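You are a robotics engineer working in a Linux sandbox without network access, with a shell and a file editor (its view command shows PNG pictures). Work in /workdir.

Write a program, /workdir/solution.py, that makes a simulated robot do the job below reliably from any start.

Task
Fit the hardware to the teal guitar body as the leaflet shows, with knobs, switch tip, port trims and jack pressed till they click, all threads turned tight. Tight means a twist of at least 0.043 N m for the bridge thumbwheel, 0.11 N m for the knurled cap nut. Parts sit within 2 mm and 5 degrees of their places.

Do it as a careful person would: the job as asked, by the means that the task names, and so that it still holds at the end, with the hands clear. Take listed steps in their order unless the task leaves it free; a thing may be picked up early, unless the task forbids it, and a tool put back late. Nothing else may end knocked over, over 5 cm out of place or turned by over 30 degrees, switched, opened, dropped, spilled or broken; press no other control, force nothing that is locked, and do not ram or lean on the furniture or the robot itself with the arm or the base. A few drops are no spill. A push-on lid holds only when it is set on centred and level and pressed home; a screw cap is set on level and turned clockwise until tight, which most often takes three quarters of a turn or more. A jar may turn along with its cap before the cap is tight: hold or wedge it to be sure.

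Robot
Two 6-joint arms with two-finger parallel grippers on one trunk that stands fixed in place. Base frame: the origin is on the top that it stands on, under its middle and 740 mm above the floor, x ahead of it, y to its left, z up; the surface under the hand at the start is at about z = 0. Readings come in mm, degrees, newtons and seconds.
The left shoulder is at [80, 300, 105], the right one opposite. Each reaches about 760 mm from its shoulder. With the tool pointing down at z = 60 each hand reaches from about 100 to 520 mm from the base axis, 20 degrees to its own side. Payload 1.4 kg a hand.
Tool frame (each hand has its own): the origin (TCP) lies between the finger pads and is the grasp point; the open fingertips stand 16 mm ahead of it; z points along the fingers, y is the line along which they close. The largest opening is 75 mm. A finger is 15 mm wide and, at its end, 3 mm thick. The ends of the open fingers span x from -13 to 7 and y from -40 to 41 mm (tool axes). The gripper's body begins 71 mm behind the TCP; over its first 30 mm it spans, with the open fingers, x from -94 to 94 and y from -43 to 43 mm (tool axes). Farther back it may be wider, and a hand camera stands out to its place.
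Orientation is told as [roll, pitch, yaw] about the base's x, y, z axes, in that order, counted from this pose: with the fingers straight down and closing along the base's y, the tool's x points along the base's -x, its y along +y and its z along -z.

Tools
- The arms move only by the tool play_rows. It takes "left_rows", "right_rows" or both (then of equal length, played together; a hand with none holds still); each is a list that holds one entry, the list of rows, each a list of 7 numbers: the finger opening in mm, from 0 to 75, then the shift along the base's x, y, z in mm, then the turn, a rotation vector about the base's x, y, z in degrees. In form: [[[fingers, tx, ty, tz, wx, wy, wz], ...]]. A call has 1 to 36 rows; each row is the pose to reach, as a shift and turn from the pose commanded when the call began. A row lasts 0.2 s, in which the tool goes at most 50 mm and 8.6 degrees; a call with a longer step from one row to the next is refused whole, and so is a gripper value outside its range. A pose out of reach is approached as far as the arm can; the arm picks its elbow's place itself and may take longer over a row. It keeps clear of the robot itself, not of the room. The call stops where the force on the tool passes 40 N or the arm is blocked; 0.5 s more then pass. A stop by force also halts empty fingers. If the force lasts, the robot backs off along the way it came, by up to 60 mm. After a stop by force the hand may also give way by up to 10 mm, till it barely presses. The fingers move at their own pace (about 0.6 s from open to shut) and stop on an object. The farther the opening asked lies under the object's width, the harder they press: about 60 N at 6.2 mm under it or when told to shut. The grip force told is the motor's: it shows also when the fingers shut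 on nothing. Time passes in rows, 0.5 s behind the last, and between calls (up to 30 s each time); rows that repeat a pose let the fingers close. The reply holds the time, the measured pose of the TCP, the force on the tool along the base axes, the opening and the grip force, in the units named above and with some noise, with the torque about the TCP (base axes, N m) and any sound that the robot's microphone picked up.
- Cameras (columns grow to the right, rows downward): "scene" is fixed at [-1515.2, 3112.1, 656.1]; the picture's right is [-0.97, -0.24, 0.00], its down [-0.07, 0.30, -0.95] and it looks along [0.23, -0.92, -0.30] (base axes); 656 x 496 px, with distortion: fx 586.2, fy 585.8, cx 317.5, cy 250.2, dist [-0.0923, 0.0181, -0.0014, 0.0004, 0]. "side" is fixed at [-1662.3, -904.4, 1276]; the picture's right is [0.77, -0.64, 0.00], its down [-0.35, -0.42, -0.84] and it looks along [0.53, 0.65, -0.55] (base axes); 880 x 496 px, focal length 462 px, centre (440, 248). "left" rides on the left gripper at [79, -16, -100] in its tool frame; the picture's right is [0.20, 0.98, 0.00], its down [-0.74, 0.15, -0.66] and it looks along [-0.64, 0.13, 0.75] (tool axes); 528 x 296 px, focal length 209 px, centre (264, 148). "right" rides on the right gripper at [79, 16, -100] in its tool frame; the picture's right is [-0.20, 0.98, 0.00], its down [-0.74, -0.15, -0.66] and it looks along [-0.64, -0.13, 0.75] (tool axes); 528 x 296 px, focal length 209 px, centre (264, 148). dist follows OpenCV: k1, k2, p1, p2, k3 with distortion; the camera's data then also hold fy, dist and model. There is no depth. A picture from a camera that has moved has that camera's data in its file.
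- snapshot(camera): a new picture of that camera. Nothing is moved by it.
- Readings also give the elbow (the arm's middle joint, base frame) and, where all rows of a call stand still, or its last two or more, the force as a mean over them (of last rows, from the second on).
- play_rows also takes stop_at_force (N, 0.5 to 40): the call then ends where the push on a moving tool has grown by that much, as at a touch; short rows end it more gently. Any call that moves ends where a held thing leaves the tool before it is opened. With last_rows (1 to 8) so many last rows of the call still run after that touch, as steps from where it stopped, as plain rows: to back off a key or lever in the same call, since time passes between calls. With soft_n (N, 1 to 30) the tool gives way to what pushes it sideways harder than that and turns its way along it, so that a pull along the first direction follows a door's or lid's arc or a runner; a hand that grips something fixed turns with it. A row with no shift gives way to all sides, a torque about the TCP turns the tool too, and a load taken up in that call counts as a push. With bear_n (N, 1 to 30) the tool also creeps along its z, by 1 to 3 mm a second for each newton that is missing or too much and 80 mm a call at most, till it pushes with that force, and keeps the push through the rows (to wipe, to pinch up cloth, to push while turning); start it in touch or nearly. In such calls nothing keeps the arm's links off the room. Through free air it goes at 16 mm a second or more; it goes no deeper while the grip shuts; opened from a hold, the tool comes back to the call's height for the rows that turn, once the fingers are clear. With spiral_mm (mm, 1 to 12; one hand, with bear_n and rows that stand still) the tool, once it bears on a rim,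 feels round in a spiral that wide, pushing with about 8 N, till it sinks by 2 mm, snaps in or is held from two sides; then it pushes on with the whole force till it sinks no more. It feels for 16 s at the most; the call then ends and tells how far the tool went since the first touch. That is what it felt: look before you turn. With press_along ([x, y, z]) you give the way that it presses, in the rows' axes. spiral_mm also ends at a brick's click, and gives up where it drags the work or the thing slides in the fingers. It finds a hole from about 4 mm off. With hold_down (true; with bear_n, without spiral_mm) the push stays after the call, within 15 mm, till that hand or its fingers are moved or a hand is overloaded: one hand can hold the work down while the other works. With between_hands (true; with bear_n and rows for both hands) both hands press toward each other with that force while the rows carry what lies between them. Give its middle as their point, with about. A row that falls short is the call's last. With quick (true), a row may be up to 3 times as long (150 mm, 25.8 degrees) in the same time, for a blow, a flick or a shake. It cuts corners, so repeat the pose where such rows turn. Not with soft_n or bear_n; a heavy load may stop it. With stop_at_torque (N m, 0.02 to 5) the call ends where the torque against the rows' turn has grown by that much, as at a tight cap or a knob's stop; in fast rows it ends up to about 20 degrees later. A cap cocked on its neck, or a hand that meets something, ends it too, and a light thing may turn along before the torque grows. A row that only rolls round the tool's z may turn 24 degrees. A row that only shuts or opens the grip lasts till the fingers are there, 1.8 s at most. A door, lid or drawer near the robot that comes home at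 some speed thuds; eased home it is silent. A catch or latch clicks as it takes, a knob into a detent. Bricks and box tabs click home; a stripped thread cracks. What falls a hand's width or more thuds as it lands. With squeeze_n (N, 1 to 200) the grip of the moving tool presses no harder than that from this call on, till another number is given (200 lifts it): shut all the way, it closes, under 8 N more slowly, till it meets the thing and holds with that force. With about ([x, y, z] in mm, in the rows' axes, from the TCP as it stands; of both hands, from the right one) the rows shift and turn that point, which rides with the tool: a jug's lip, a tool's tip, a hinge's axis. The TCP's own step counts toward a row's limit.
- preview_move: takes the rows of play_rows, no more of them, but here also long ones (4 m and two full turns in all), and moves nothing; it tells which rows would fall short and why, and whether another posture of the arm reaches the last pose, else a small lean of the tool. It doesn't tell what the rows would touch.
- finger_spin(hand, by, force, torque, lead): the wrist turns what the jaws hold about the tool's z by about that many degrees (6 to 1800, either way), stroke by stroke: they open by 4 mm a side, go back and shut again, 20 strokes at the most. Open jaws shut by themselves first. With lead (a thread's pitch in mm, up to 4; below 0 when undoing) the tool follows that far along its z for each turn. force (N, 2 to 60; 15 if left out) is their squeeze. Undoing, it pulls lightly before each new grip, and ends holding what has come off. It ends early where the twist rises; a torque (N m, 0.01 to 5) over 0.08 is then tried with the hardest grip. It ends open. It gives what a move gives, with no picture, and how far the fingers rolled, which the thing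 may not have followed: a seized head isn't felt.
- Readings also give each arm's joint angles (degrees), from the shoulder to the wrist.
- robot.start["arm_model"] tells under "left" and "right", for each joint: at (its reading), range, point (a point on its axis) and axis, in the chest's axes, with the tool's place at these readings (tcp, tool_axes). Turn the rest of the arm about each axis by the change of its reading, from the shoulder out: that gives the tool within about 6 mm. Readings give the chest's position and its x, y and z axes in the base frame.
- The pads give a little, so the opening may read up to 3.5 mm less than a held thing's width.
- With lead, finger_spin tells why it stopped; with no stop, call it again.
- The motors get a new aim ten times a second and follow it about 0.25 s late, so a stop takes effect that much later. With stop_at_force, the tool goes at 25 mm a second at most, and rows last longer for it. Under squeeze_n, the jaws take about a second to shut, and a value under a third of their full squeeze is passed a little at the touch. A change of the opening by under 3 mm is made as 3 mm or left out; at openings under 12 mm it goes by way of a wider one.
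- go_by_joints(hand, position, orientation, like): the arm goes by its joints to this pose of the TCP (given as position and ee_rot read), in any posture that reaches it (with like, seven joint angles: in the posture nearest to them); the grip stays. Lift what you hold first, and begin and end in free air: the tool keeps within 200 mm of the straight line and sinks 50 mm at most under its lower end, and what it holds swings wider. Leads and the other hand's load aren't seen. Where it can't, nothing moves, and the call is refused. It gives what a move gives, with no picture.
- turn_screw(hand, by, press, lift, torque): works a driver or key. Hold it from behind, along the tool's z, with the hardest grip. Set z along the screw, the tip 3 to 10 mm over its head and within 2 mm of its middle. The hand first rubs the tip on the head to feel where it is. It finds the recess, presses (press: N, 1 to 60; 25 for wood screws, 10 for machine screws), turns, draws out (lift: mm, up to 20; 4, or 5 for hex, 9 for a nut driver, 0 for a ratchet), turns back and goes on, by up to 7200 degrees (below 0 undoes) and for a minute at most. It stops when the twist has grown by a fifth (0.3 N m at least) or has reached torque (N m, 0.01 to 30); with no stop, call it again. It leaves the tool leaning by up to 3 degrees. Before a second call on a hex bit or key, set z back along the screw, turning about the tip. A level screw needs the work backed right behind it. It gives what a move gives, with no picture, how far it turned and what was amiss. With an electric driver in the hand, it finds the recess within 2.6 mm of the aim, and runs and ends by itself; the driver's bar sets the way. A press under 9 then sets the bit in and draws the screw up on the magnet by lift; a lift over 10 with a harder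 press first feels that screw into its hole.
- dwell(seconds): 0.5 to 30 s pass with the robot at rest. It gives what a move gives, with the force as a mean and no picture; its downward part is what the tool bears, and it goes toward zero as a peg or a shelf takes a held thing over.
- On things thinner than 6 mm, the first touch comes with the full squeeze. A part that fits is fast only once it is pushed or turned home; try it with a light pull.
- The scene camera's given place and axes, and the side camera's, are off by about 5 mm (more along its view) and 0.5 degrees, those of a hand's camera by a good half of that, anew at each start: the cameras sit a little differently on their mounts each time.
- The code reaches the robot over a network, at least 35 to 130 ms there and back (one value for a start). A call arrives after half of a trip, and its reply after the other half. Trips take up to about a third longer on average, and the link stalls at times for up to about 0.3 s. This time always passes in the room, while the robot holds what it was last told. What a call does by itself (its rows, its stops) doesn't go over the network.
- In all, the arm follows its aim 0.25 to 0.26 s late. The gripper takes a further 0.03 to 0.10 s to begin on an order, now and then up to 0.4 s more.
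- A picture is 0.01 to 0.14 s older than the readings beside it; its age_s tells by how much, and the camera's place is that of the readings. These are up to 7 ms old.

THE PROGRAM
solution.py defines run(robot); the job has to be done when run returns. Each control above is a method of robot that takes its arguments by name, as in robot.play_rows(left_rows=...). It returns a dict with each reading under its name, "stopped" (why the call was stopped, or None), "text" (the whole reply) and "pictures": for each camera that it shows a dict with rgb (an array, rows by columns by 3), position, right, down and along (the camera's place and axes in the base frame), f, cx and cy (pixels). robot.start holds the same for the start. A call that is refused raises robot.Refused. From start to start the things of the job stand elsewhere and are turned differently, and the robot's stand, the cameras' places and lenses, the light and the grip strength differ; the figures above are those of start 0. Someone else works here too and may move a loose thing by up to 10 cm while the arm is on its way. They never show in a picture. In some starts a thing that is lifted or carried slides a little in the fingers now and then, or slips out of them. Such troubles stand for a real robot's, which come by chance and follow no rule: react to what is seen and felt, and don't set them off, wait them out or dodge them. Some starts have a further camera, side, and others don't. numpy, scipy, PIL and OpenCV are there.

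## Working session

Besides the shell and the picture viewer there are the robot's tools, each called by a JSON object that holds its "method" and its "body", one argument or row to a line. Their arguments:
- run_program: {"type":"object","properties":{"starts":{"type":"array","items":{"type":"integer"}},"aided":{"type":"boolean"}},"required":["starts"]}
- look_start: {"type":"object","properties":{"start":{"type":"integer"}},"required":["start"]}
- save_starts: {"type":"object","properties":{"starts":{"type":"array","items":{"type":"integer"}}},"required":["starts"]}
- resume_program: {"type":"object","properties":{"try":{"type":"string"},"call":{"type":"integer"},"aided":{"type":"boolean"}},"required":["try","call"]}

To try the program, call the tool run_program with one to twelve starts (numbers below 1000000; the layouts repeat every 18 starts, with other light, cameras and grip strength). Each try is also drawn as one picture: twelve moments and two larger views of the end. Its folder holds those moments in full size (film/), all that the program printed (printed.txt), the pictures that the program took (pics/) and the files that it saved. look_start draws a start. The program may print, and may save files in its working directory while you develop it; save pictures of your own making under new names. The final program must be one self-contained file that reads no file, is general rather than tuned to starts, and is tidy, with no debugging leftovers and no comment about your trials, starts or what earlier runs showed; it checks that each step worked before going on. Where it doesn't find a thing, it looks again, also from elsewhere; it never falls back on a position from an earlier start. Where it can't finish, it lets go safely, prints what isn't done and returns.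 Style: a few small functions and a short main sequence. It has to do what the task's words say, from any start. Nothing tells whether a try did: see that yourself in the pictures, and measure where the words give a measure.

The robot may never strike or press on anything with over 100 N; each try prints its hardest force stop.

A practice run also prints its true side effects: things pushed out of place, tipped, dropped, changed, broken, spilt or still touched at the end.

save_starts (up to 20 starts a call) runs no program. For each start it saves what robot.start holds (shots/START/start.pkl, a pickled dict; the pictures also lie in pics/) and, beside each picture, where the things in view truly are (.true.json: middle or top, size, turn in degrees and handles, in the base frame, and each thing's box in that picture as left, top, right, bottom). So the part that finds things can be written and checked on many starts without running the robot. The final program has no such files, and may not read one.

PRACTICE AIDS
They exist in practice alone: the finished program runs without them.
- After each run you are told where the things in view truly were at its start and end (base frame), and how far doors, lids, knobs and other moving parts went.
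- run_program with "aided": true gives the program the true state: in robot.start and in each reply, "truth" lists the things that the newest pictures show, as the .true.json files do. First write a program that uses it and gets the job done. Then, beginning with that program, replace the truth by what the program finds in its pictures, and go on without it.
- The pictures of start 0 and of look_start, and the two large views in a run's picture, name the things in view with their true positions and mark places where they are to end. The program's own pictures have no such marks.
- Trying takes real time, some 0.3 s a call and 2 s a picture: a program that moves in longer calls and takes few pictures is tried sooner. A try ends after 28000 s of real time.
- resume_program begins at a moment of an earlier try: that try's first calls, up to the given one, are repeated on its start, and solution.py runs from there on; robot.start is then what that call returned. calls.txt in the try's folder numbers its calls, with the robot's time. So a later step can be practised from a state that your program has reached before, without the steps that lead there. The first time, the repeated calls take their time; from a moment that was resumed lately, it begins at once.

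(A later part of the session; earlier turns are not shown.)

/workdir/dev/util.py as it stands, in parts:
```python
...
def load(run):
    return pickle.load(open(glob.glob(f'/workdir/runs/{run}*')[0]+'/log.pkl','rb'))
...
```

View /workdir/tmp/a.png

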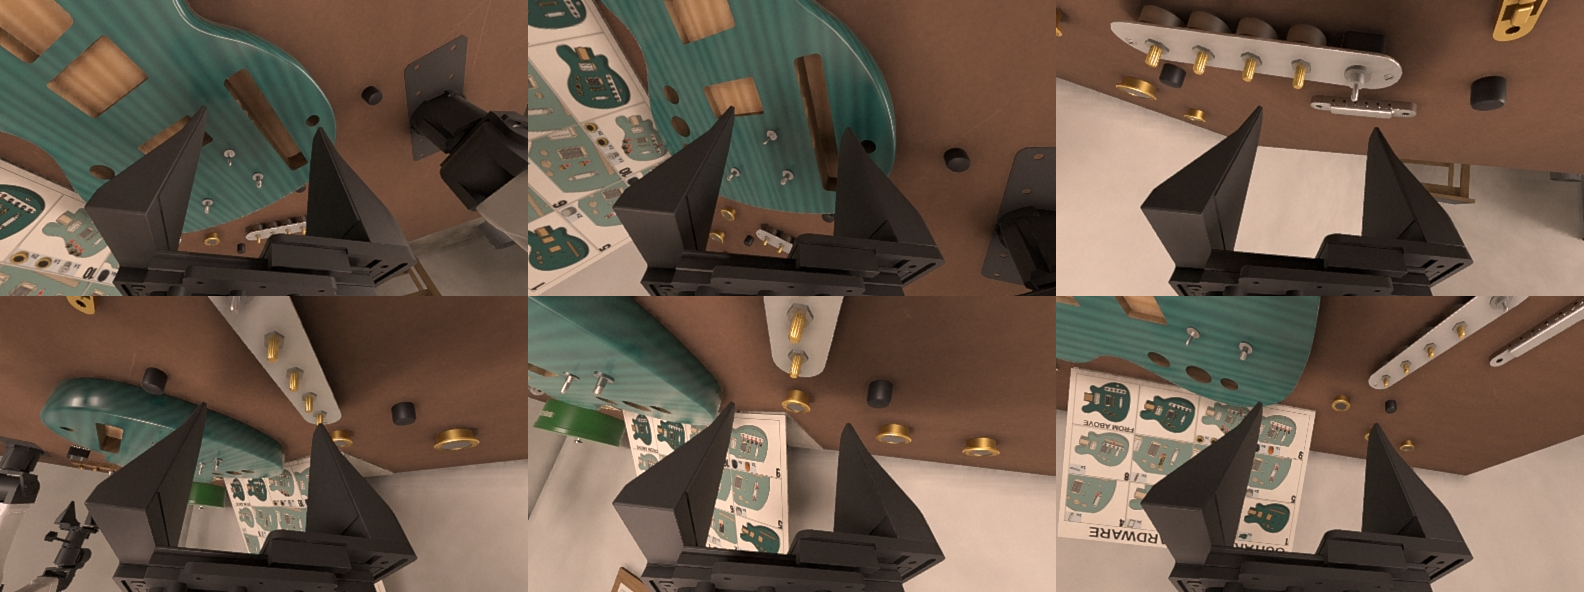

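```bash
cd /workdir && ls -la . dev runs && cat dev/p1_geo.py dev/p2_vision.py
```

```text
.:
total 44
drwxr-xr-x  8 agent agent 4096 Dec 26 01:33 .
drwxr-xr-x 22 root  root  4096 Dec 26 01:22 ..
drwxr-xr-x  2 agent agent 4096 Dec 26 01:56 dev
drwxr-xr-x  2 agent agent 4096 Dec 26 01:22 pics
drwxr-xr-x 10 agent agent 4096 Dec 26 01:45 runs
drwxr-xr-x 20 agent agent 4096 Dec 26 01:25 shots
-rw-r--r--  1 agent agent 6389 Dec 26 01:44 solution.py
drwxr-xr-x  3 agent agent 4096 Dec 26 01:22 start0
drwxr-xr-x  2 agent agent 4096 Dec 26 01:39 tmp

dev:
total 76
drwxr-xr-x 2 agent agent  4096 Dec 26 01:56 .
drwxr-xr-x 8 agent agent  4096 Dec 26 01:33 ..
-rw-r--r-- 1 agent agent  5157 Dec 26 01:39 ba0.py
-rw-r--r-- 1 agent agent  2759 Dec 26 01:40 ba1.py
-rw-r--r-- 1 agent agent  3005 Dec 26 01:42 ba2.py
-rw-r--r-- 1 agent agent  1852 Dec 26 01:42 ba3.py
-rw-r--r-- 1 agent agent  1375 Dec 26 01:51 crops.py
-rw-r--r-- 1 agent agent   966 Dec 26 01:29 e1.py
-rw-r--r-- 1 agent agent  1964 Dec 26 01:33 e2.py
-rw-r--r-- 1 agent agent  3475 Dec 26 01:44 e3.py
-rw-r--r-- 1 agent agent  2914 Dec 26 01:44 kin0.py
-rw-r--r-- 1 agent agent  4100 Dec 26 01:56 p1_geo.py
-rw-r--r-- 1 agent agent 11102 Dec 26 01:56 p2_vision.py
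-rw-r--r-- 1 agent agent   203 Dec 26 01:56 t_fingers.py
-rw-r--r-- 1 agent agent  1497 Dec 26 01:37 util.py

runs:
total 40
drwxr-xr-x 10 agent agent 4096 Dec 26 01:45 .
drwxr-xr-x  8 agent agent 4096 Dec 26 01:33 ..
drwxr-xr-x  3 agent agent 4096 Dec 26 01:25 002_start1
drwxr-xr-x  4 agent agent 4096 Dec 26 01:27 003_start0
drwxr-xr-x  4 agent agent 4096 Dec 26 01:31 004_start13
drwxr-xr-x  4 agent agent 4096 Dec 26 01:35 005_start13
drwxr-xr-x  4 agent agent 4096 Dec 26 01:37 005_start2
drwxr-xr-x  4 agent agent 4096 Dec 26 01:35 005_start6
drwxr-xr-x  4 agent agent 4096 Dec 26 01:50 006_start2
drwxr-xr-x  4 agent agent 4096 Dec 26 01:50 006_start9
"""Fits the hardware to the teal guitar body, in the order of the leaflet.

Lengths are in mm, angles in degrees, poses are 4 x 4 matrices. The world frame is the base frame,
pinned to the guitar body where that is first seen. Only the hand cameras are used.
"""
from dataclasses import dataclass, field

import cv2
import numpy as np
from scipy.spatial.transform import Rotation


class Trouble(Exception):
    """A step did not work."""


# ------------------------------------------------------------------------------------ poses

def pose(shift=(0, 0, 0), turn=(0, 0, 0)):
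    """The pose of a shift and a rotation vector."""
    T = np.eye(4)
    T[:3, :3] = cv2.Rodrigues(np.radians(np.asarray(turn, float)))[0]
    T[:3, 3] = shift
    return T


def flat(x, y, z, yaw=0):
    return pose((x, y, z), (0, 0, yaw))


def twist(T):
    """Shift and rotation vector of a pose."""
    return np.r_[T[:3, 3], Rotation.from_matrix(T[:3, :3]).as_rotvec(degrees=True)]


def inv(T):
    out = np.eye(4)
    out[:3, :3], out[:3, 3] = T[:3, :3].T, -T[:3, 3] @ T[:3, :3]
    return out


def carry(T, points):
    return np.asarray(points, float) @ T[:3, :3].T + T[:3, 3]


def shifted(T, x=0, y=0, z=0):
    return pose((x, y, z)) @ T


def step_to(A, B):
    """Shift and turn from pose A to pose B, in the axes that both are given in."""
    return np.r_[B[:3, 3] - A[:3, 3], twist(B @ inv(A))[3:]]


def stepped(T, step):
    out = pose(turn=step[3:]) @ T
    out[:3, 3] = T[:3, 3] + step[:3]
    return out


def yaw_of(T):
    return np.degrees(np.arctan2(T[1, 0], T[0, 0]))


def tilt_of(T):
    return np.degrees(np.arccos(np.clip(T[2, 2], -1, 1)))


def norm(v):
    return np.linalg.norm(v, axis=-1)


def ramp(value, zero, one):
    return np.clip((value - zero) / (one - zero), 0, 1)


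# ------------------------------------------------------------------------------------ kinematics

DOWN = pose(turn=(0, 180, 0))
LOWEST = np.array([-148, -88, 2, -88, -88, -118])
HIGHEST = np.array([148, 118, 175, 88, 88, 118])
LINKS = ((0, 0, 0), (20, 0, 0), (0, 0, 264), (245, 0, 60), (0, 0, -74), (0, 0, 0))
AXES = np.eye(3)[[2, 1, 1, 1, 0, 2]]
UPRIGHT = np.array([0, 0, 90, 90, 0, 0])
WRIST_TO_TOOL = pose((-44, 0, -166.3)) @ DOWN


def chain(joints):
    """Poses of the six links and of the tool, seen from the shoulder, for rows of joint angles."""
    angles = np.radians(np.atleast_2d(joints) - UPRIGHT)
    frames, T = [], np.eye(4)
    for link, axis, angle in zip(LINKS, AXES, angles.T[:, :, None, None]):
        cross = np.cross(np.eye(3), axis)
        joint = np.tile(pose(link), (len(angle), 1, 1))
        joint[:, :3, :3] += np.sin(angle) * cross + (1 - np.cos(angle)) * cross @ cross
        T = T @ joint
        frames.append(T)
    return frames + [T @ WRIST_TO_TOOL]


def solve_joints(tool):
    """Joint angles for a tool pose seen from the shoulder; None where the arm is too short."""
    wrist = tool @ inv(WRIST_TO_TOOL)
    swing = np.arctan2(wrist[1, 3], wrist[0, 3])
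    wrist = flat(0, 0, 0, -np.degrees(swing)) @ wrist
    pitch = np.arctan2(wrist[0, 2], wrist[2, 2])
    out, up = wrist[0, 3] + 74 * np.sin(pitch) - 20, wrist[2, 3] + 74 * np.cos(pitch)
    upper, fore = 264, np.hypot(245, 60)
    cosine = (out ** 2 + up ** 2 - upper ** 2 - fore ** 2) / (2 * upper * fore)
    if abs(cosine) > 0.998:
        return None
    bend = np.arccos(cosine)
    shoulder = np.arctan2(out, up) - np.arctan2(fore * np.sin(bend), upper + fore * cosine)
    elbow = bend + np.arctan2(60, 245)
    return np.degrees([swing, shoulder, elbow, pitch + np.pi - shoulder - elbow,
                       -np.arcsin(np.clip(wrist[1, 2], -1, 1)), np.arctan2(wrist[1, 0], wrist[1, 1])])


def room_in(joints):
    """How far the joints are from their nearest limit."""
    return -99 if joints is None else min((joints - LOWEST).min(), (HIGHEST - joints).min())


def aimed(place, heading, tilt, roll=0):
    """The tool at a place, leaning by tilt toward heading, where its camera then looks too."""
    return flat(*place, heading) @ pose(turn=(0, -tilt, 0)) @ flat(0, 0, 0, roll) @ DOWN


# ------------------------------------------------------------------------------------ shapes

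# An edge's tone: how its inside differs from its outside in log brightness, redness and blueness.
ANY, LIGHT, DARK, GOLD, WARM, COOL = range(6)
TONES = np.array([(0, 0, 0), (1, -0.5, 0.5), (-1, -1, 1), (0, 0.3, -0.7), (0, 0.7, 0), (0.3, -1, 1)])


@dataclass
class Piece:
    """A convex solid or a flat mark. Its outline in a picture is an edge, unless tone is None."""
    points: np.ndarray
    tone: int
    solid: bool = True


def block(x, y, half_x, half_y, corner, profile, tone=ANY):
    """A box with round corners; profile lists (height, inset)."""
    rings, arc = [], np.linspace(0, 90, 5 if corner < 4 else 10)
    angles = np.radians(np.concatenate([arc + 90 * k for k in range(4)]))
    signs = np.repeat([(1, 1), (-1, 1), (-1, -1), (1, -1)], len(arc), axis=0)
    for z, inset in profile:
        ring = ((x, y) + signs * (half_x - corner, half_y - corner)
                + (corner - inset) * np.c_[np.cos(angles), np.sin(angles)])
        rings.append(np.c_[ring, np.full(len(ring), z)])
    return Piece(np.vstack(rings), tone, len(profile) > 1)


def drum(x, y, radius, profile, tone=ANY):
    return block(x, y, radius, radius, radius, profile, tone)


def mark(x, y, half_x, half_y, corner, z, tone):
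    return block(x, y, half_x, half_y, corner, [(z, 0)], tone)


def spot(x, y, radius, z, tone):
    return mark(x, y, radius, radius, radius, z, tone)


def within(polygon, pixels, margin):
    """Which pixels lie within margin of a convex polygon."""
    sides = np.roll(polygon, -1, 0) - polygon
    out = np.c_[sides[:, 1], -sides[:, 0]] / np.maximum(norm(sides), 1e-9)[:, None]
    return (pixels @ out.T - (polygon * out).sum(1) < margin).all(1)


# ------------------------------------------------------------------------------------ pictures

TABLE_HUE, TEAL_HUE = np.array([0.22, -0.19]), np.array([-0.48, -0.04])


def log_colour(rgb):
    """Log brightness, redness and blueness."""
    red, green, blue = np.moveaxis(np.log(np.maximum(rgb, 0) + 6), -1, 0)
    return np.stack([(red + green) / 2, red - green, blue - green], -1)


def sample(image, pixels):
    pixels = (pixels - 0.5).astype(np.float32)
    return cv2.remap(image, pixels[..., 0], pixels[..., 1], cv2.INTER_LINEAR,
                     borderMode=cv2.BORDER_REPLICATE)


class View:
    """A picture with its camera's pose in the world; hidden marks the pixels to leave out."""

    def __init__(self, picture, camera, joints):
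        self.camera, self.joints = camera, joints
        self.f, self.centre = picture['f'], np.array([picture['cx'], picture['cy']])
        rgb = picture['rgb']
        if picture.get('dist') is not None:
            lens = np.array([[self.f, 0, picture['cx']], [0, picture.get('fy', self.f), picture['cy']], [0, 0, 1]])
            even = lens.copy()
            even[1, 1] = self.f
            rgb = cv2.undistort(rgb, lens, np.array(picture['dist'], float), None, even)
        self.rgb = cv2.GaussianBlur(rgb.astype(np.float32), (0, 0), 0.5)
        self.size = np.array(rgb.shape[1::-1])
        self.hidden = np.zeros(rgb.shape[:2], np.uint8)
        self.colour = self.balanced(log_colour(self.rgb))

    @staticmethod
    def balanced(colour):
        """Takes out exposure and colour cast, by the bench top and the guitar's lacquer."""
        pixels, cast = colour[::4, ::4].reshape(-1, 3), np.array([4.75, 0, 0])
        for width in (0.16, 0.1, 0.07):
            off = np.vstack([pixels - (0, *TABLE_HUE), pixels - (0, *TEAL_HUE)])
            near = off[norm(off[:, 1:] - cast[1:]) < width]
            if len(near) > 200:
                cast = np.median(near, 0)
        return colour - cast.astype(np.float32)

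    def project(self, points):
        local = carry(inv(self.camera), points)
        return self.centre + self.f * local[..., :2] / np.maximum(local[..., 2:], 5)

    def shows(self, pixels, border=3):
        column, row = np.moveaxis(np.clip(pixels, 0, self.size - 1).astype(int), -1, 0)
        return ((pixels > border) & (pixels < self.size - border)).all(-1) & (self.hidden[row, column] == 0)

    def covered(self, things, margin=2):
        """A copy of this view in which the solids of things, (shape, pose) pairs, are left out."""
        other = object.__new__(View)
        other.__dict__.update(self.__dict__, hidden=self.hidden.copy())
        for shape, T in things:
            for piece in shape:
                points = carry(T, piece.points)
                if piece.solid and carry(inv(self.camera), points)[:, 2].min() > 5:
                    hull = cv2.convexHull(((self.project(points) - 0.5) * 8).astype(np.int32))
                    cv2.fillConvexPoly(other.hidden, hull, 1, shift=3)
                    cv2.polylines(other.hidden, [hull], True, 1, 2 * margin - 1, shift=3)
        return other

    def edges(self, things, spacing=1.6):
        """Points along the visible edges of things: places, pixels, outward normals and tones."""
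        found = [np.zeros((0, 8))]
        for shape, T in things:
            eye, nearer = carry(inv(T), self.camera[:3, 3]), []
            for piece in sorted(shape, key=lambda p: (abs(eye[2] - p.points[:, 2].mean()), p.solid)):
                points = carry(T, piece.points)
                facing = piece.solid or eye[2] > piece.points[0, 2]
                if not facing or carry(inv(self.camera), points)[:, 2].min() < 15:
                    continue
                pixels = self.project(points)
                order = cv2.convexHull(pixels.astype(np.float32), returnPoints=False).ravel()
                if piece.tone is not None and len(order) > 2:
                    rows = self.along(points[order], pixels[order], spacing, piece.tone)
                    for hull in nearer:
                        rows = rows[~within(hull, rows[:, 3:5], 1.0)]
                    found.append(rows)
                if piece.solid:
                    nearer.append(pixels[order])
        rows = np.vstack(found)
        rows = rows[self.shows(rows[:, 3:5])]
        return rows[:, :3], rows[:, 3:5], rows[:, 5:7], rows[:, 7].astype(int)

    def along(self, points, pixels, spacing, tone):
        sides = np.roll(pixels, -1, 0) - pixels
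        ends = np.r_[0, np.cumsum(norm(sides))]
        at = np.linspace(0, ends[-1], int(np.clip(ends[-1] / spacing, 4, 300)), endpoint=False)
        side = np.searchsorted(ends, at, 'right').clip(1, len(sides)) - 1
        length = np.maximum(norm(sides)[side], 1e-9)[:, None]
        places = points[side] + (np.roll(points, -1, 0) - points)[side] * (at - ends[side])[:, None] / length
        return np.c_[places, self.project(places), sides[side, ::-1] * (1, -1) / length, np.full(len(at), tone)]

    def nearest_edges(self, pixels, normals, tones, reach):
        """For each edge point, how far along its normal the picture's edge lies, and how clear it is."""
        steps = np.arange(-reach - 2, reach + 2.1, 0.5)
        line = pixels[:, None] + steps[:, None] * normals[:, None]
        aside = 0.6 * normals[:, None, ::-1] * (1, -1)
        profile = (sample(self.rgb, line + aside) + sample(self.rgb, line - aside)) / 2
        slope = norm(profile[:, 5:-3] - profile[:, 3:-5])
        colour = log_colour(profile)
        clear = clearness(colour[:, 2:-6] - colour[:, 6:-2], tones[:, None])[:, 1:-1]
        before, peak, after = slope[:, :-2], slope[:, 1:-1], slope[:, 2:]
        score = clear * (peak >= np.maximum(before, after)) * np.exp(-0.5 * (steps[5:-5] / reach) ** 2)
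        best = np.arange(len(pixels)), score.argmax(1)
        between = 0.25 * (before - after)[best] / np.minimum((before - 2 * peak + after)[best], -1e-6)
        return steps[5:-5][best[1]] + between.clip(-0.3, 0.3), clear[best] * (score[best] > 0)


def clearness(contrast, tones):
    """From 0 to 1: how well a step in log colour, inside less outside, passes for an edge of a tone."""
    strength = norm(contrast * (1, 1.5, 1.2))
    signed = np.where(tones == ANY, strength * 0.7, (contrast * TONES[tones]).sum(-1))
    return np.tanh(np.maximum(signed - 0.02, 0) / 0.14)


@dataclass
class Match:
    """move brings the things to where the picture shows them; support is the share of edges found."""
    move: np.ndarray
    support: float = 0.0
    count: int = 0
    certainty: np.ndarray = field(default_factory=lambda: np.zeros((6, 6)))


def fit(view, things, frame, spread, reaches=(4, 2.5, 1.5, 1.5)):
    """Fits things to a picture by their edges, moving them as one.

    spread tells how far they may lie off, as shifts along and turns about the axes of frame.
    """
    state, prior = np.zeros(7), np.diag(1 / np.r_[spread, 0.15] ** 2)
    for reach in reaches:
        moved = frame @ pose(state[:3], state[3:6])
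        places, pixels, normals, tones = view.edges([(s, moved @ inv(frame) @ T) for s, T in things])
        if len(places) < 8:
            return Match(np.eye(4))
        offsets, clear = view.nearest_edges(pixels, normals, tones, reach)
        local = carry(inv(view.camera), places)
        pull = np.c_[normals, -(normals * local[:, :2]).sum(1) / local[:, 2]] * view.f / local[:, 2:]
        pull = pull @ view.camera[:3, :3].T
        slopes = np.c_[pull @ frame[:3, :3], np.radians(np.cross(places - moved[:3, 3], pull) @ frame[:3, :3]),
                       np.ones(len(pull))]
        change = np.zeros(7)
        for width in (reach / 2, reach / 3, reach / 4, reach / 4):
            misses = offsets - state[6] - slopes @ change
            weights = 3 * clear / (1 + (misses / width) ** 2) ** 2
            grip = slopes.T @ (slopes * weights[:, None])
            change += np.linalg.solve(grip + prior, slopes.T @ (weights * misses) - prior @ (state + change))
        state += change
    certainty = grip[:6, :6] - np.outer(grip[6, :6], grip[6, :6]) / (grip[6, 6] + prior[6, 6])
    support = np.mean(clear * (abs(misses) < 0.8))
    return Match(frame @ pose(state[:3], state[3:6]) @ inv(frame), support, len(places), certainty)


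def slide(view, things, pivot, reach):
    """Slides things over the picture by up to reach pixels; gives the best score and its shift."""
    places, pixels, normals, tones = view.edges(things, spacing=2.5)
    if len(places) < 8:
        return 0, np.zeros(3)
    pick = slice(None, None, len(places) // 90 + 1)
    steps = np.arange(-reach, reach + 0.1, 1 if reach < 9 else 1.5)
    shifts = np.stack(np.meshgrid(steps, steps), -1).reshape(-1, 1, 2)
    at, out = pixels[pick] + shifts, 1.1 * normals[pick]
    clear = clearness(sample(view.colour, at - out) - sample(view.colour, at + out), tones[pick])
    scores = (clear * view.shows(at)).mean(1) * (1 - 0.1 * (norm(shifts[:, 0]) / reach) ** 2)
    return scores.max(), on_level(view, view.project(pivot) + shifts[scores.argmax(), 0], pivot[2]) - pivot


def on_level(view, pixel, z):
    """The point at height z that a pixel shows."""
    ray = view.camera[:3, :3] @ np.r_[(pixel - view.centre) / view.f, 1]
    return view.camera[:3, 3] + ray * (z - view.camera[2, 3]) / min(ray[2], -1e-3)
```

```bash
cd /workdir && cat dev/kin0.py dev/e3.py dev/util.py dev/crops.py
```

```text
import numpy as np, pickle, time
from scipy.spatial.transform import Rotation as Rot
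R0=np.diag([-1.,1,-1])
SIDE={'left':1,'right':-1}
def rx(a): return Rot.from_euler('x',a,degrees=True).as_matrix()
def ry(a): return Rot.from_euler('y',a,degrees=True).as_matrix()
def rz(a): return Rot.from_euler('z',a,degrees=True).as_matrix()
def rot_of(e): return Rot.from_euler('xyz',e,degrees=True).as_matrix()@R0
def ori(heading,tilt,roll=0): return rz(heading)@ry(-tilt)@rz(roll)@R0
LO=np.array([-148,-88,2,-88,-88,-118.]);HI=np.array([148,118,175,88,88,118.])
def ik(h,p,R):
    w=np.asarray(p)+R@[-44,0,-166.3]-[60,300*SIDE[h],105]
    a1=np.degrees(np.arctan2(w[1],w[0]))
    pitch,a5,a6=Rot.from_matrix(rz(-a1)@R@R0).as_euler('YXZ',degrees=True)
    j=rz(-a1)@w+ry(pitch)@[0,0,74]-[20,0,0]
    d=np.hypot(j[0],j[2]);L1,L2=264,np.hypot(245,60)
    c=(d*d-L1*L1-L2*L2)/(2*L1*L2)
    if abs(c)>1: return None
    e=np.arccos(c)
    a2=np.degrees(np.arctan2(j[0],j[2])-np.arctan2(L2*np.sin(e),L1+L2*np.cos(e)))
    a3=np.degrees(e+np.arctan2(60,245))
    return np.array([a1,a2,a3,pitch+180-a2-a3,a5,a6])
def margin(h,p,R):
    q=ik(h,p,R)
    return -99 if q is None else min((q-LO).min(),(HI-q).min())
class Dev:
    verbose=False
    def __init__(s,robot):
        s.robot=robot; st=robot.start; s.last=st; s.log=[('start',{},st)]
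        s.cmd={h:[np.array(st[h+'_position']),rot_of(st[h+'_ee_rot'])] for h in SIDE}
        s.gap={h:75 for h in SIDE}
    def call(s,name,**k):
        r=getattr(s.robot,name)(**k); s.log.append((name,k,r))
        if 'time' in r: s.last=r
        return r
    def meas(s,h): return np.array(s.last[h+'_position']),rot_of(s.last[h+'_ee_rot'])
    def go(s,h,p,R=None,gap=None,step=40,hold=0,**kw):
        if gap is not None: s.gap[h]=gap
        p0,Ra=s.cmd[h]; R=Ra if R is None else R
        p=np.array(p,float); d=p-p0; w=Rot.from_matrix(R@Ra.T).as_rotvec(degrees=True)
        n=int(max(np.linalg.norm(d)/step,np.linalg.norm(w)/7))+1
        mg=min(margin(h,p0+d*k/n,Rot.from_rotvec(w*k/n,degrees=True).as_matrix()@Ra) for k in range(1,n+1))
        if mg<1.5: print('NOT REACHABLE',h,p,mg); return None
        rows=[[float(x) for x in (s.gap[h],*(d*min(k,n)/n),*(w*min(k,n)/n))] for k in range(1,n+1+hold)]
        r=s.call('play_rows',**{h+'_rows':[rows]},**kw)
        s.cmd[h]=[p,R]
        m=s.meas(h)
        extra=[l for l in r['text'].split('\n') if not l.startswith(('time','left_','right_','chest','left joints','right joints'))]
        if r['stopped'] or extra or s.verbose: print(len(s.log)-1,h,p.round(1),'err',(m[0]-p).round(1),Rot.from_matrix(m[1]@R.T).as_rotvec(degrees=True).round(1),'F',r[h+'_ft_force'],'gap',r[h+'_finger_gap'],r['stopped'] or '',extra or '')
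        if r['stopped']: s.cmd[h]=list(m)
        return r
    def snap(s,c):
        r=s.call('snapshot',camera=c); return r['pictures'][c]
    def save(s): pickle.dump(s.log,open('log.pkl','wb'))
def look_pose(h,target,dist,heading,tilt,roll,row=90):
    R=ori(heading,tilt,roll); s=SIDE[h]
    cam=np.array([79,-16*s,-100.]); al=np.array([-.64,.13*s,.75]); dn=np.array([-.74,.15*s,-.66])
    d=al+dn*(row-148)/209; d/=np.linalg.norm(d)
    return np.array(target)-R@(cam+d*dist),R
PTS=np.array([[0,0,16],[0,40,16],[0,-40,16],[95,0,-95]]+[[x,y,z] for x in(-94,70) for y in(-70,70) for z in(-71,-130)],float)
def run(robot):
    D=Dev(robot)
    by,parts=CFG[round(robot.start['pictures']['scene']['position'][0]/100)]
    def clear(p,R):
        q=p+PTS@R.T
        floor=np.where((abs(q[:,1]-by)<215)&(abs(q[:,0]-358)<200),72,48)
        return (q[:,2]>floor).all() and (q[:,0]-0.5*q[:,2]).max()<530 and np.hypot(q[:,0],q[:,1]).min()>110
    def path_ok(h,a,b):
        w=Rot.from_matrix(b[1]@a[1].T).as_rotvec()
        for t in np.linspace(1,0,20):
            p=a[0]+(b[0]-a[0])*t;R=Rot.from_rotvec(w*t).as_matrix()@a[1]
            if not clear(p,R) or margin(h,p,R)<3: return False
        return True
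    rng=np.random.default_rng(int(abs(by))+7)
    def views(h,n,gen,tag):
        k=0
        for it in range(6000):
            b=gen()
            if Rot.from_matrix(b[1]@D.cmd[h][1].T).magnitude()>np.radians(150) or not path_ok(h,D.cmd[h],b):
                if it%500==499:
                    b=(np.array([330,300*SIDE[h],170.]),ori(0,25,rng.uniform(-60,60)))
                    if path_ok(h,D.cmd[h],b): D.go(h,*b)
                continue
            D.go(h,b[0],b[1],hold=3); D.snap(h); D.log[-1][1]['tag']=tag; k+=1
            if k==n: break
    def home(h):
        for p,R in [(np.array([x,300*SIDE[h],170.]),ori(0,25,r)) for r in(0,40,-40,80,-80) for x in (330,280,400)]:
            if path_ok(h,D.cmd[h],(p,R)): D.go(h,p,R); break
        D.go(h,[330,300*SIDE[h],170.],ori(0,25))
    for h in ('left','right'):
        o='left' if h=='right' else 'right'
        D.go(o,[200,560*SIDE[o],140],ori(60*SIDE[o],10))
        D.go(h,[380,300*SIDE[h],150],ori(0,15))
        az=lambda tg:np.degrees(np.arctan2(tg[1]-300*SIDE[h],tg[0]-60))
        def gb():
            tg=[358+rng.uniform(-130,70),by+rng.uniform(-70,70),45]
            return look_pose(h,tg,rng.uniform(130,280),az(tg)+rng.uniform(-40,40),rng.uniform(-15,45),rng.uniform(-100,100))
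        views(h,14,gb,'body'); home(h)
        for name,tg in parts[h]:
            views(h,7,lambda:look_pose(h,tg,rng.uniform(85,135),az(tg)+rng.uniform(-90,90),rng.uniform(0,60),rng.uniform(-60,60),rng.uniform(35,90)),name)
        home(h)
        for g in(75,55,35,20,10,0,75):
            D.go(h,D.cmd[h][0],gap=g,hold=4); D.snap(h); D.log[-1][1]['tag']='finger'
    if by==1:
        D.go('left',[330,150,150],ori(-60,40)); D.go('right',[300,-130,150],ori(50,45))
        for p,R,g in (([380,-20,190],ori(-60,40),75),([380,-20,190],ori(-60,40,-90),75),([380,-20,190],ori(-60,40,-90),10),([380,-20,190],ori(-60,40,0),10),([380,-20,190],ori(-60,40,90),10),([380,-20,190],ori(-60,40,90),75)):
            D.go('left',p,R,gap=g,hold=3); D.snap('right'); D.log[-1][1]['tag']='other'
    D.save()
CFG={-9:(1,{'left':[('tail',[383,272,6]),('knob',[387,498,9]),('large',[432,438,8])],'right':[('black',[283,-317,12]),('jack',[246,-416,10]),('ring',[330,-474,4]),('wheel',[379,-372,23])]}),
 -17:(101,{'left':[('bridge',[233,401,6]),('panel',[320,432,18]),('panel',[400,395,18]),('small',[501,348,8])],'right':[('silver',[291,-142,12]),('ring',[366,-254,4]),('jack',[452,-267,10]),('tip',[316,-328,28])]})}
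import numpy as np, cv2, pickle, glob, os
def load(run):
    return pickle.load(open(glob.glob(f'/workdir/runs/{run}*')[0]+'/log.pkl','rb'))
def pics(L):
    return [(i,c,p) for i,(n,k,r) in enumerate(L) if n=='snapshot' for c,p in r['pictures'].items()]
def mont(ims,cols,path,scale=1,labels=None):
    ims=[cv2.resize(np.ascontiguousarray(im),None,fx=scale,fy=scale,interpolation=cv2.INTER_CUBIC) if scale!=1 else im.copy() for im in ims]
    H=max(i.shape[0] for i in ims);W=max(i.shape[1] for i in ims)
    out=np.zeros((H*((len(ims)+cols-1)//cols),W*cols,3),np.uint8)
    for k,im in enumerate(ims):
        im=np.ascontiguousarray(im)
        if im.ndim==2: im=np.dstack([im]*3)
        if labels is not None: cv2.putText(im,str(labels[k]),(3,14),0,0.5,(255,255,0),1,cv2.LINE_AA)
        out[k//cols*H:k//cols*H+im.shape[0],k%cols*W:k%cols*W+im.shape[1]]=im
    cv2.imwrite(path,out[:,:,::-1])
def cam_of(p):
    return np.array(p['position'],float),np.array([p['right'],p['down'],p['along']],float).T
def proj(p,X,cam=None):
    t,R=cam or cam_of(p); c=(np.asarray(X,float)-t)@R
    return np.stack([p['cx']+p['f']*c[...,0]/c[...,2],p['cy']+p['f']*c[...,1]/c[...,2]],-1),c[...,2]
def ortho(p,z,x0,x1,y0,y1,res,cam=None):
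    xs=np.arange(x1,x0,-res);ys=np.arange(y1,y0,-res)
    X=np.stack(np.broadcast_arrays(xs[:,None],ys[None,:],np.array(z,float)),-1)
    uv,d=proj(p,X,cam); uv=(uv-0.5).astype(np.float32); uv[d<10]=-5
    return cv2.remap(p['rgb'],uv[...,0],uv[...,1],cv2.INTER_CUBIC)
import sys; sys.path.insert(0,'/workdir/dev')
from util import *
TG={'006_start2':{'tail':[383,272,6],'knob':[387,498,9],'large':[432,438,8],'black':[283,-317,12],'jack':[246,-416,10],'ring':[330,-474,4],'wheel':[379,-372,23]},
'006_start9':{'bridge':[233,401,6],'panel':[358,415,18],'small':[501,348,8],'silver':[291,-142,12],'ring':[366,-254,4],'jack':[452,-267,10],'tip':[316,-328,28]}}
def aim(p,X,half,n=300,cam=None):
    t,R=cam or cam_of(p); z=np.array(X,float)-t; d=np.linalg.norm(z); z/=d; x=np.cross(z,[0,0,1.]);x/=np.linalg.norm(x);y=np.cross(z,x)
    s=np.linspace(-half,half,n); uv,_=proj(p,np.array(X)+s[None,:,None]*x+s[:,None,None]*y,(t,R)); uv=(uv-.5).astype(np.float32)
    return cv2.remap(p['rgb'],uv[...,0],uv[...,1],cv2.INTER_CUBIC)
def sheet(items,path,n=270):
    ims=[];lab=[]
    for run,tag,half in items:
        L=load(run); k=[(i,p) for i,c,p in pics(L) if L[i][1].get('tag')==tag][:7]
        for i,p in k: ims.append(aim(p,TG[run][tag],half,n));lab.append(f'{tag} {i}')
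        for _ in range(7-len(k)): ims.append(ims[-1]*0);lab.append('')
    mont(ims,7,path,1,lab)
if __name__=='__main__':
    a,b='006_start2','006_start9'
    sheet([(a,'knob',28),(a,'large',35),(b,'small',30),(a,'jack',30),(b,'jack',30)],'/workdir/tmp/a.png')
    sheet([(a,'black',52),(b,'silver',52),(a,'ring',60),(a,'tail',62),(b,'bridge',55)],'/workdir/tmp/b.png')
```

View /workdir/start0/pics/000_left.png

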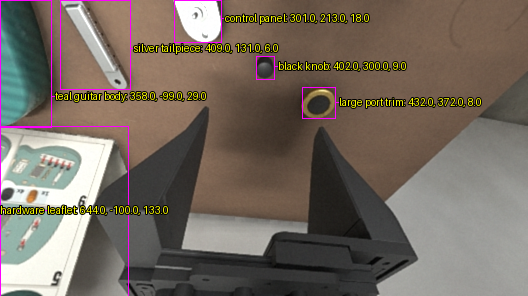

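```bash
cd /workdir && ls start0/pics shots/2/pics && python -c "
import json
d=json.load(open('shots/2/pics/000_scene.true.json'))
print(json.dumps(d)[:5000])
"; python dev/crops.py; ls runs/006_start2
```

```text
shots/2/pics:
000_left.json
000_left.png
000_left.true.json
000_right.json
000_right.png
000_right.true.json
000_scene.json
000_scene.png
000_scene.true.json
000_side.json
000_side.png
000_side.true.json

start0/pics:
000_left.json
000_left.png
000_right.json
000_right.png
000_scene.json
000_scene.png
000_side.json
000_side.png
{"time_s": 0.0, "things": [{"name": "open black pickup", "centre": [283.0, -317.0, 12.0], "size": [38.0, 70.0, 23.0], "yaw": 170.0, "tilt": 0, "foot_top_z": [0.0, 23.0], "box": [480, 312, 495, 328]}, {"name": "covered silver pickup", "centre": [503.0, -266.0, 12.0], "size": [38.0, 70.0, 23.0], "yaw": 168.0, "tilt": 0, "foot_top_z": [0.0, 23.0], "box": [507, 292, 522, 306]}, {"name": "pickup ring", "centre": [152.0, -230.0, 4.0], "size": [46.0, 91.0, 8.0], "yaw": 96.0, "tilt": 0, "foot_top_z": [0.0, 8.0]}, {"name": "pickup ring", "centre": [330.0, -474.0, 4.0], "size": [46.0, 91.0, 8.0], "yaw": -129.0, "tilt": 0, "foot_top_z": [0.0, 8.0], "box": [506, 337, 528, 350]}, {"name": "gold bridge", "centre": [124.0, 168.0, 6.0], "size": [13.0, 87.0, 12.0], "yaw": -122.0, "tilt": 0, "foot_top_z": [0.0, 12.0]}, {"name": "silver tailpiece", "centre": [383.0, 272.0, 6.0], "size": [18.0, 102.0, 12.0], "yaw": 90.0, "tilt": 0, "foot_top_z": [0.0, 12.0], "box": [427, 237, 442, 244]}, {"name": "control panel", "centre": [565.0, 328.0, 18.0], "size": [176.0, 35.0, 37.0], "yaw": -21.0, "tilt": 0, "foot_top_z": [0.0, 37.0], "box": [441, 223, 468, 229]}, {"name": "black knob", "centre": [445.0, 533.0, 9.0], "size": [19.0, 19.0, 18.0], "yaw": 73.0, "tilt":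 0, "foot_top_z": [0.0, 18.0]}, {"name": "black knob", "centre": [459.0, 231.0, 9.0], "size": [19.0, 19.0, 18.0], "yaw": -156.0, "tilt": 0, "foot_top_z": [0.0, 18.0]}, {"name": "black knob", "centre": [387.0, 498.0, 9.0], "size": [19.0, 19.0, 18.0], "yaw": 96.0, "tilt": 0, "foot_top_z": [0.0, 18.0]}, {"name": "bridge thumbwheel", "centre": [359.0, -374.0, 23.0], "size": [18.0, 17.0, 6.0], "yaw": -86.0, "tilt": 0, "foot_top_z": [20.0, 26.0]}, {"name": "knurled cap nut", "centre": [439.0, -368.0, 27.0], "size": [16.0, 16.0, 14.0], "yaw": -86.0, "tilt": 0, "foot_top_z": [20.0, 34.0]}, {"name": "bridge thumbwheel", "centre": [399.0, -371.0, 23.0], "size": [18.0, 17.0, 6.0], "yaw": -86.0, "tilt": 0, "foot_top_z": [20.0, 26.0]}, {"name": "knurled cap nut", "centre": [479.0, -365.0, 27.0], "size": [16.0, 16.0, 14.0], "yaw": -86.0, "tilt": 0, "foot_top_z": [20.0, 34.0]}, {"name": "amber switch tip", "centre": [519.0, -362.0, 29.0], "size": [10.0, 10.0, 17.0], "yaw": -86.0, "tilt": 0, "foot_top_z": [20.0, 37.0]}, {"name": "jack socket", "centre": [246.0, -416.0, 10.0], "size": [22.0, 22.0, 30.0], "yaw": 71.0, "tilt": 80, "foot_top_z": [-4.0, 23.0], "box": [492, 335, 498, 343]}]}
calls.txt
film
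film.png
log.pkl
pics
printed.txt
solution.py
```

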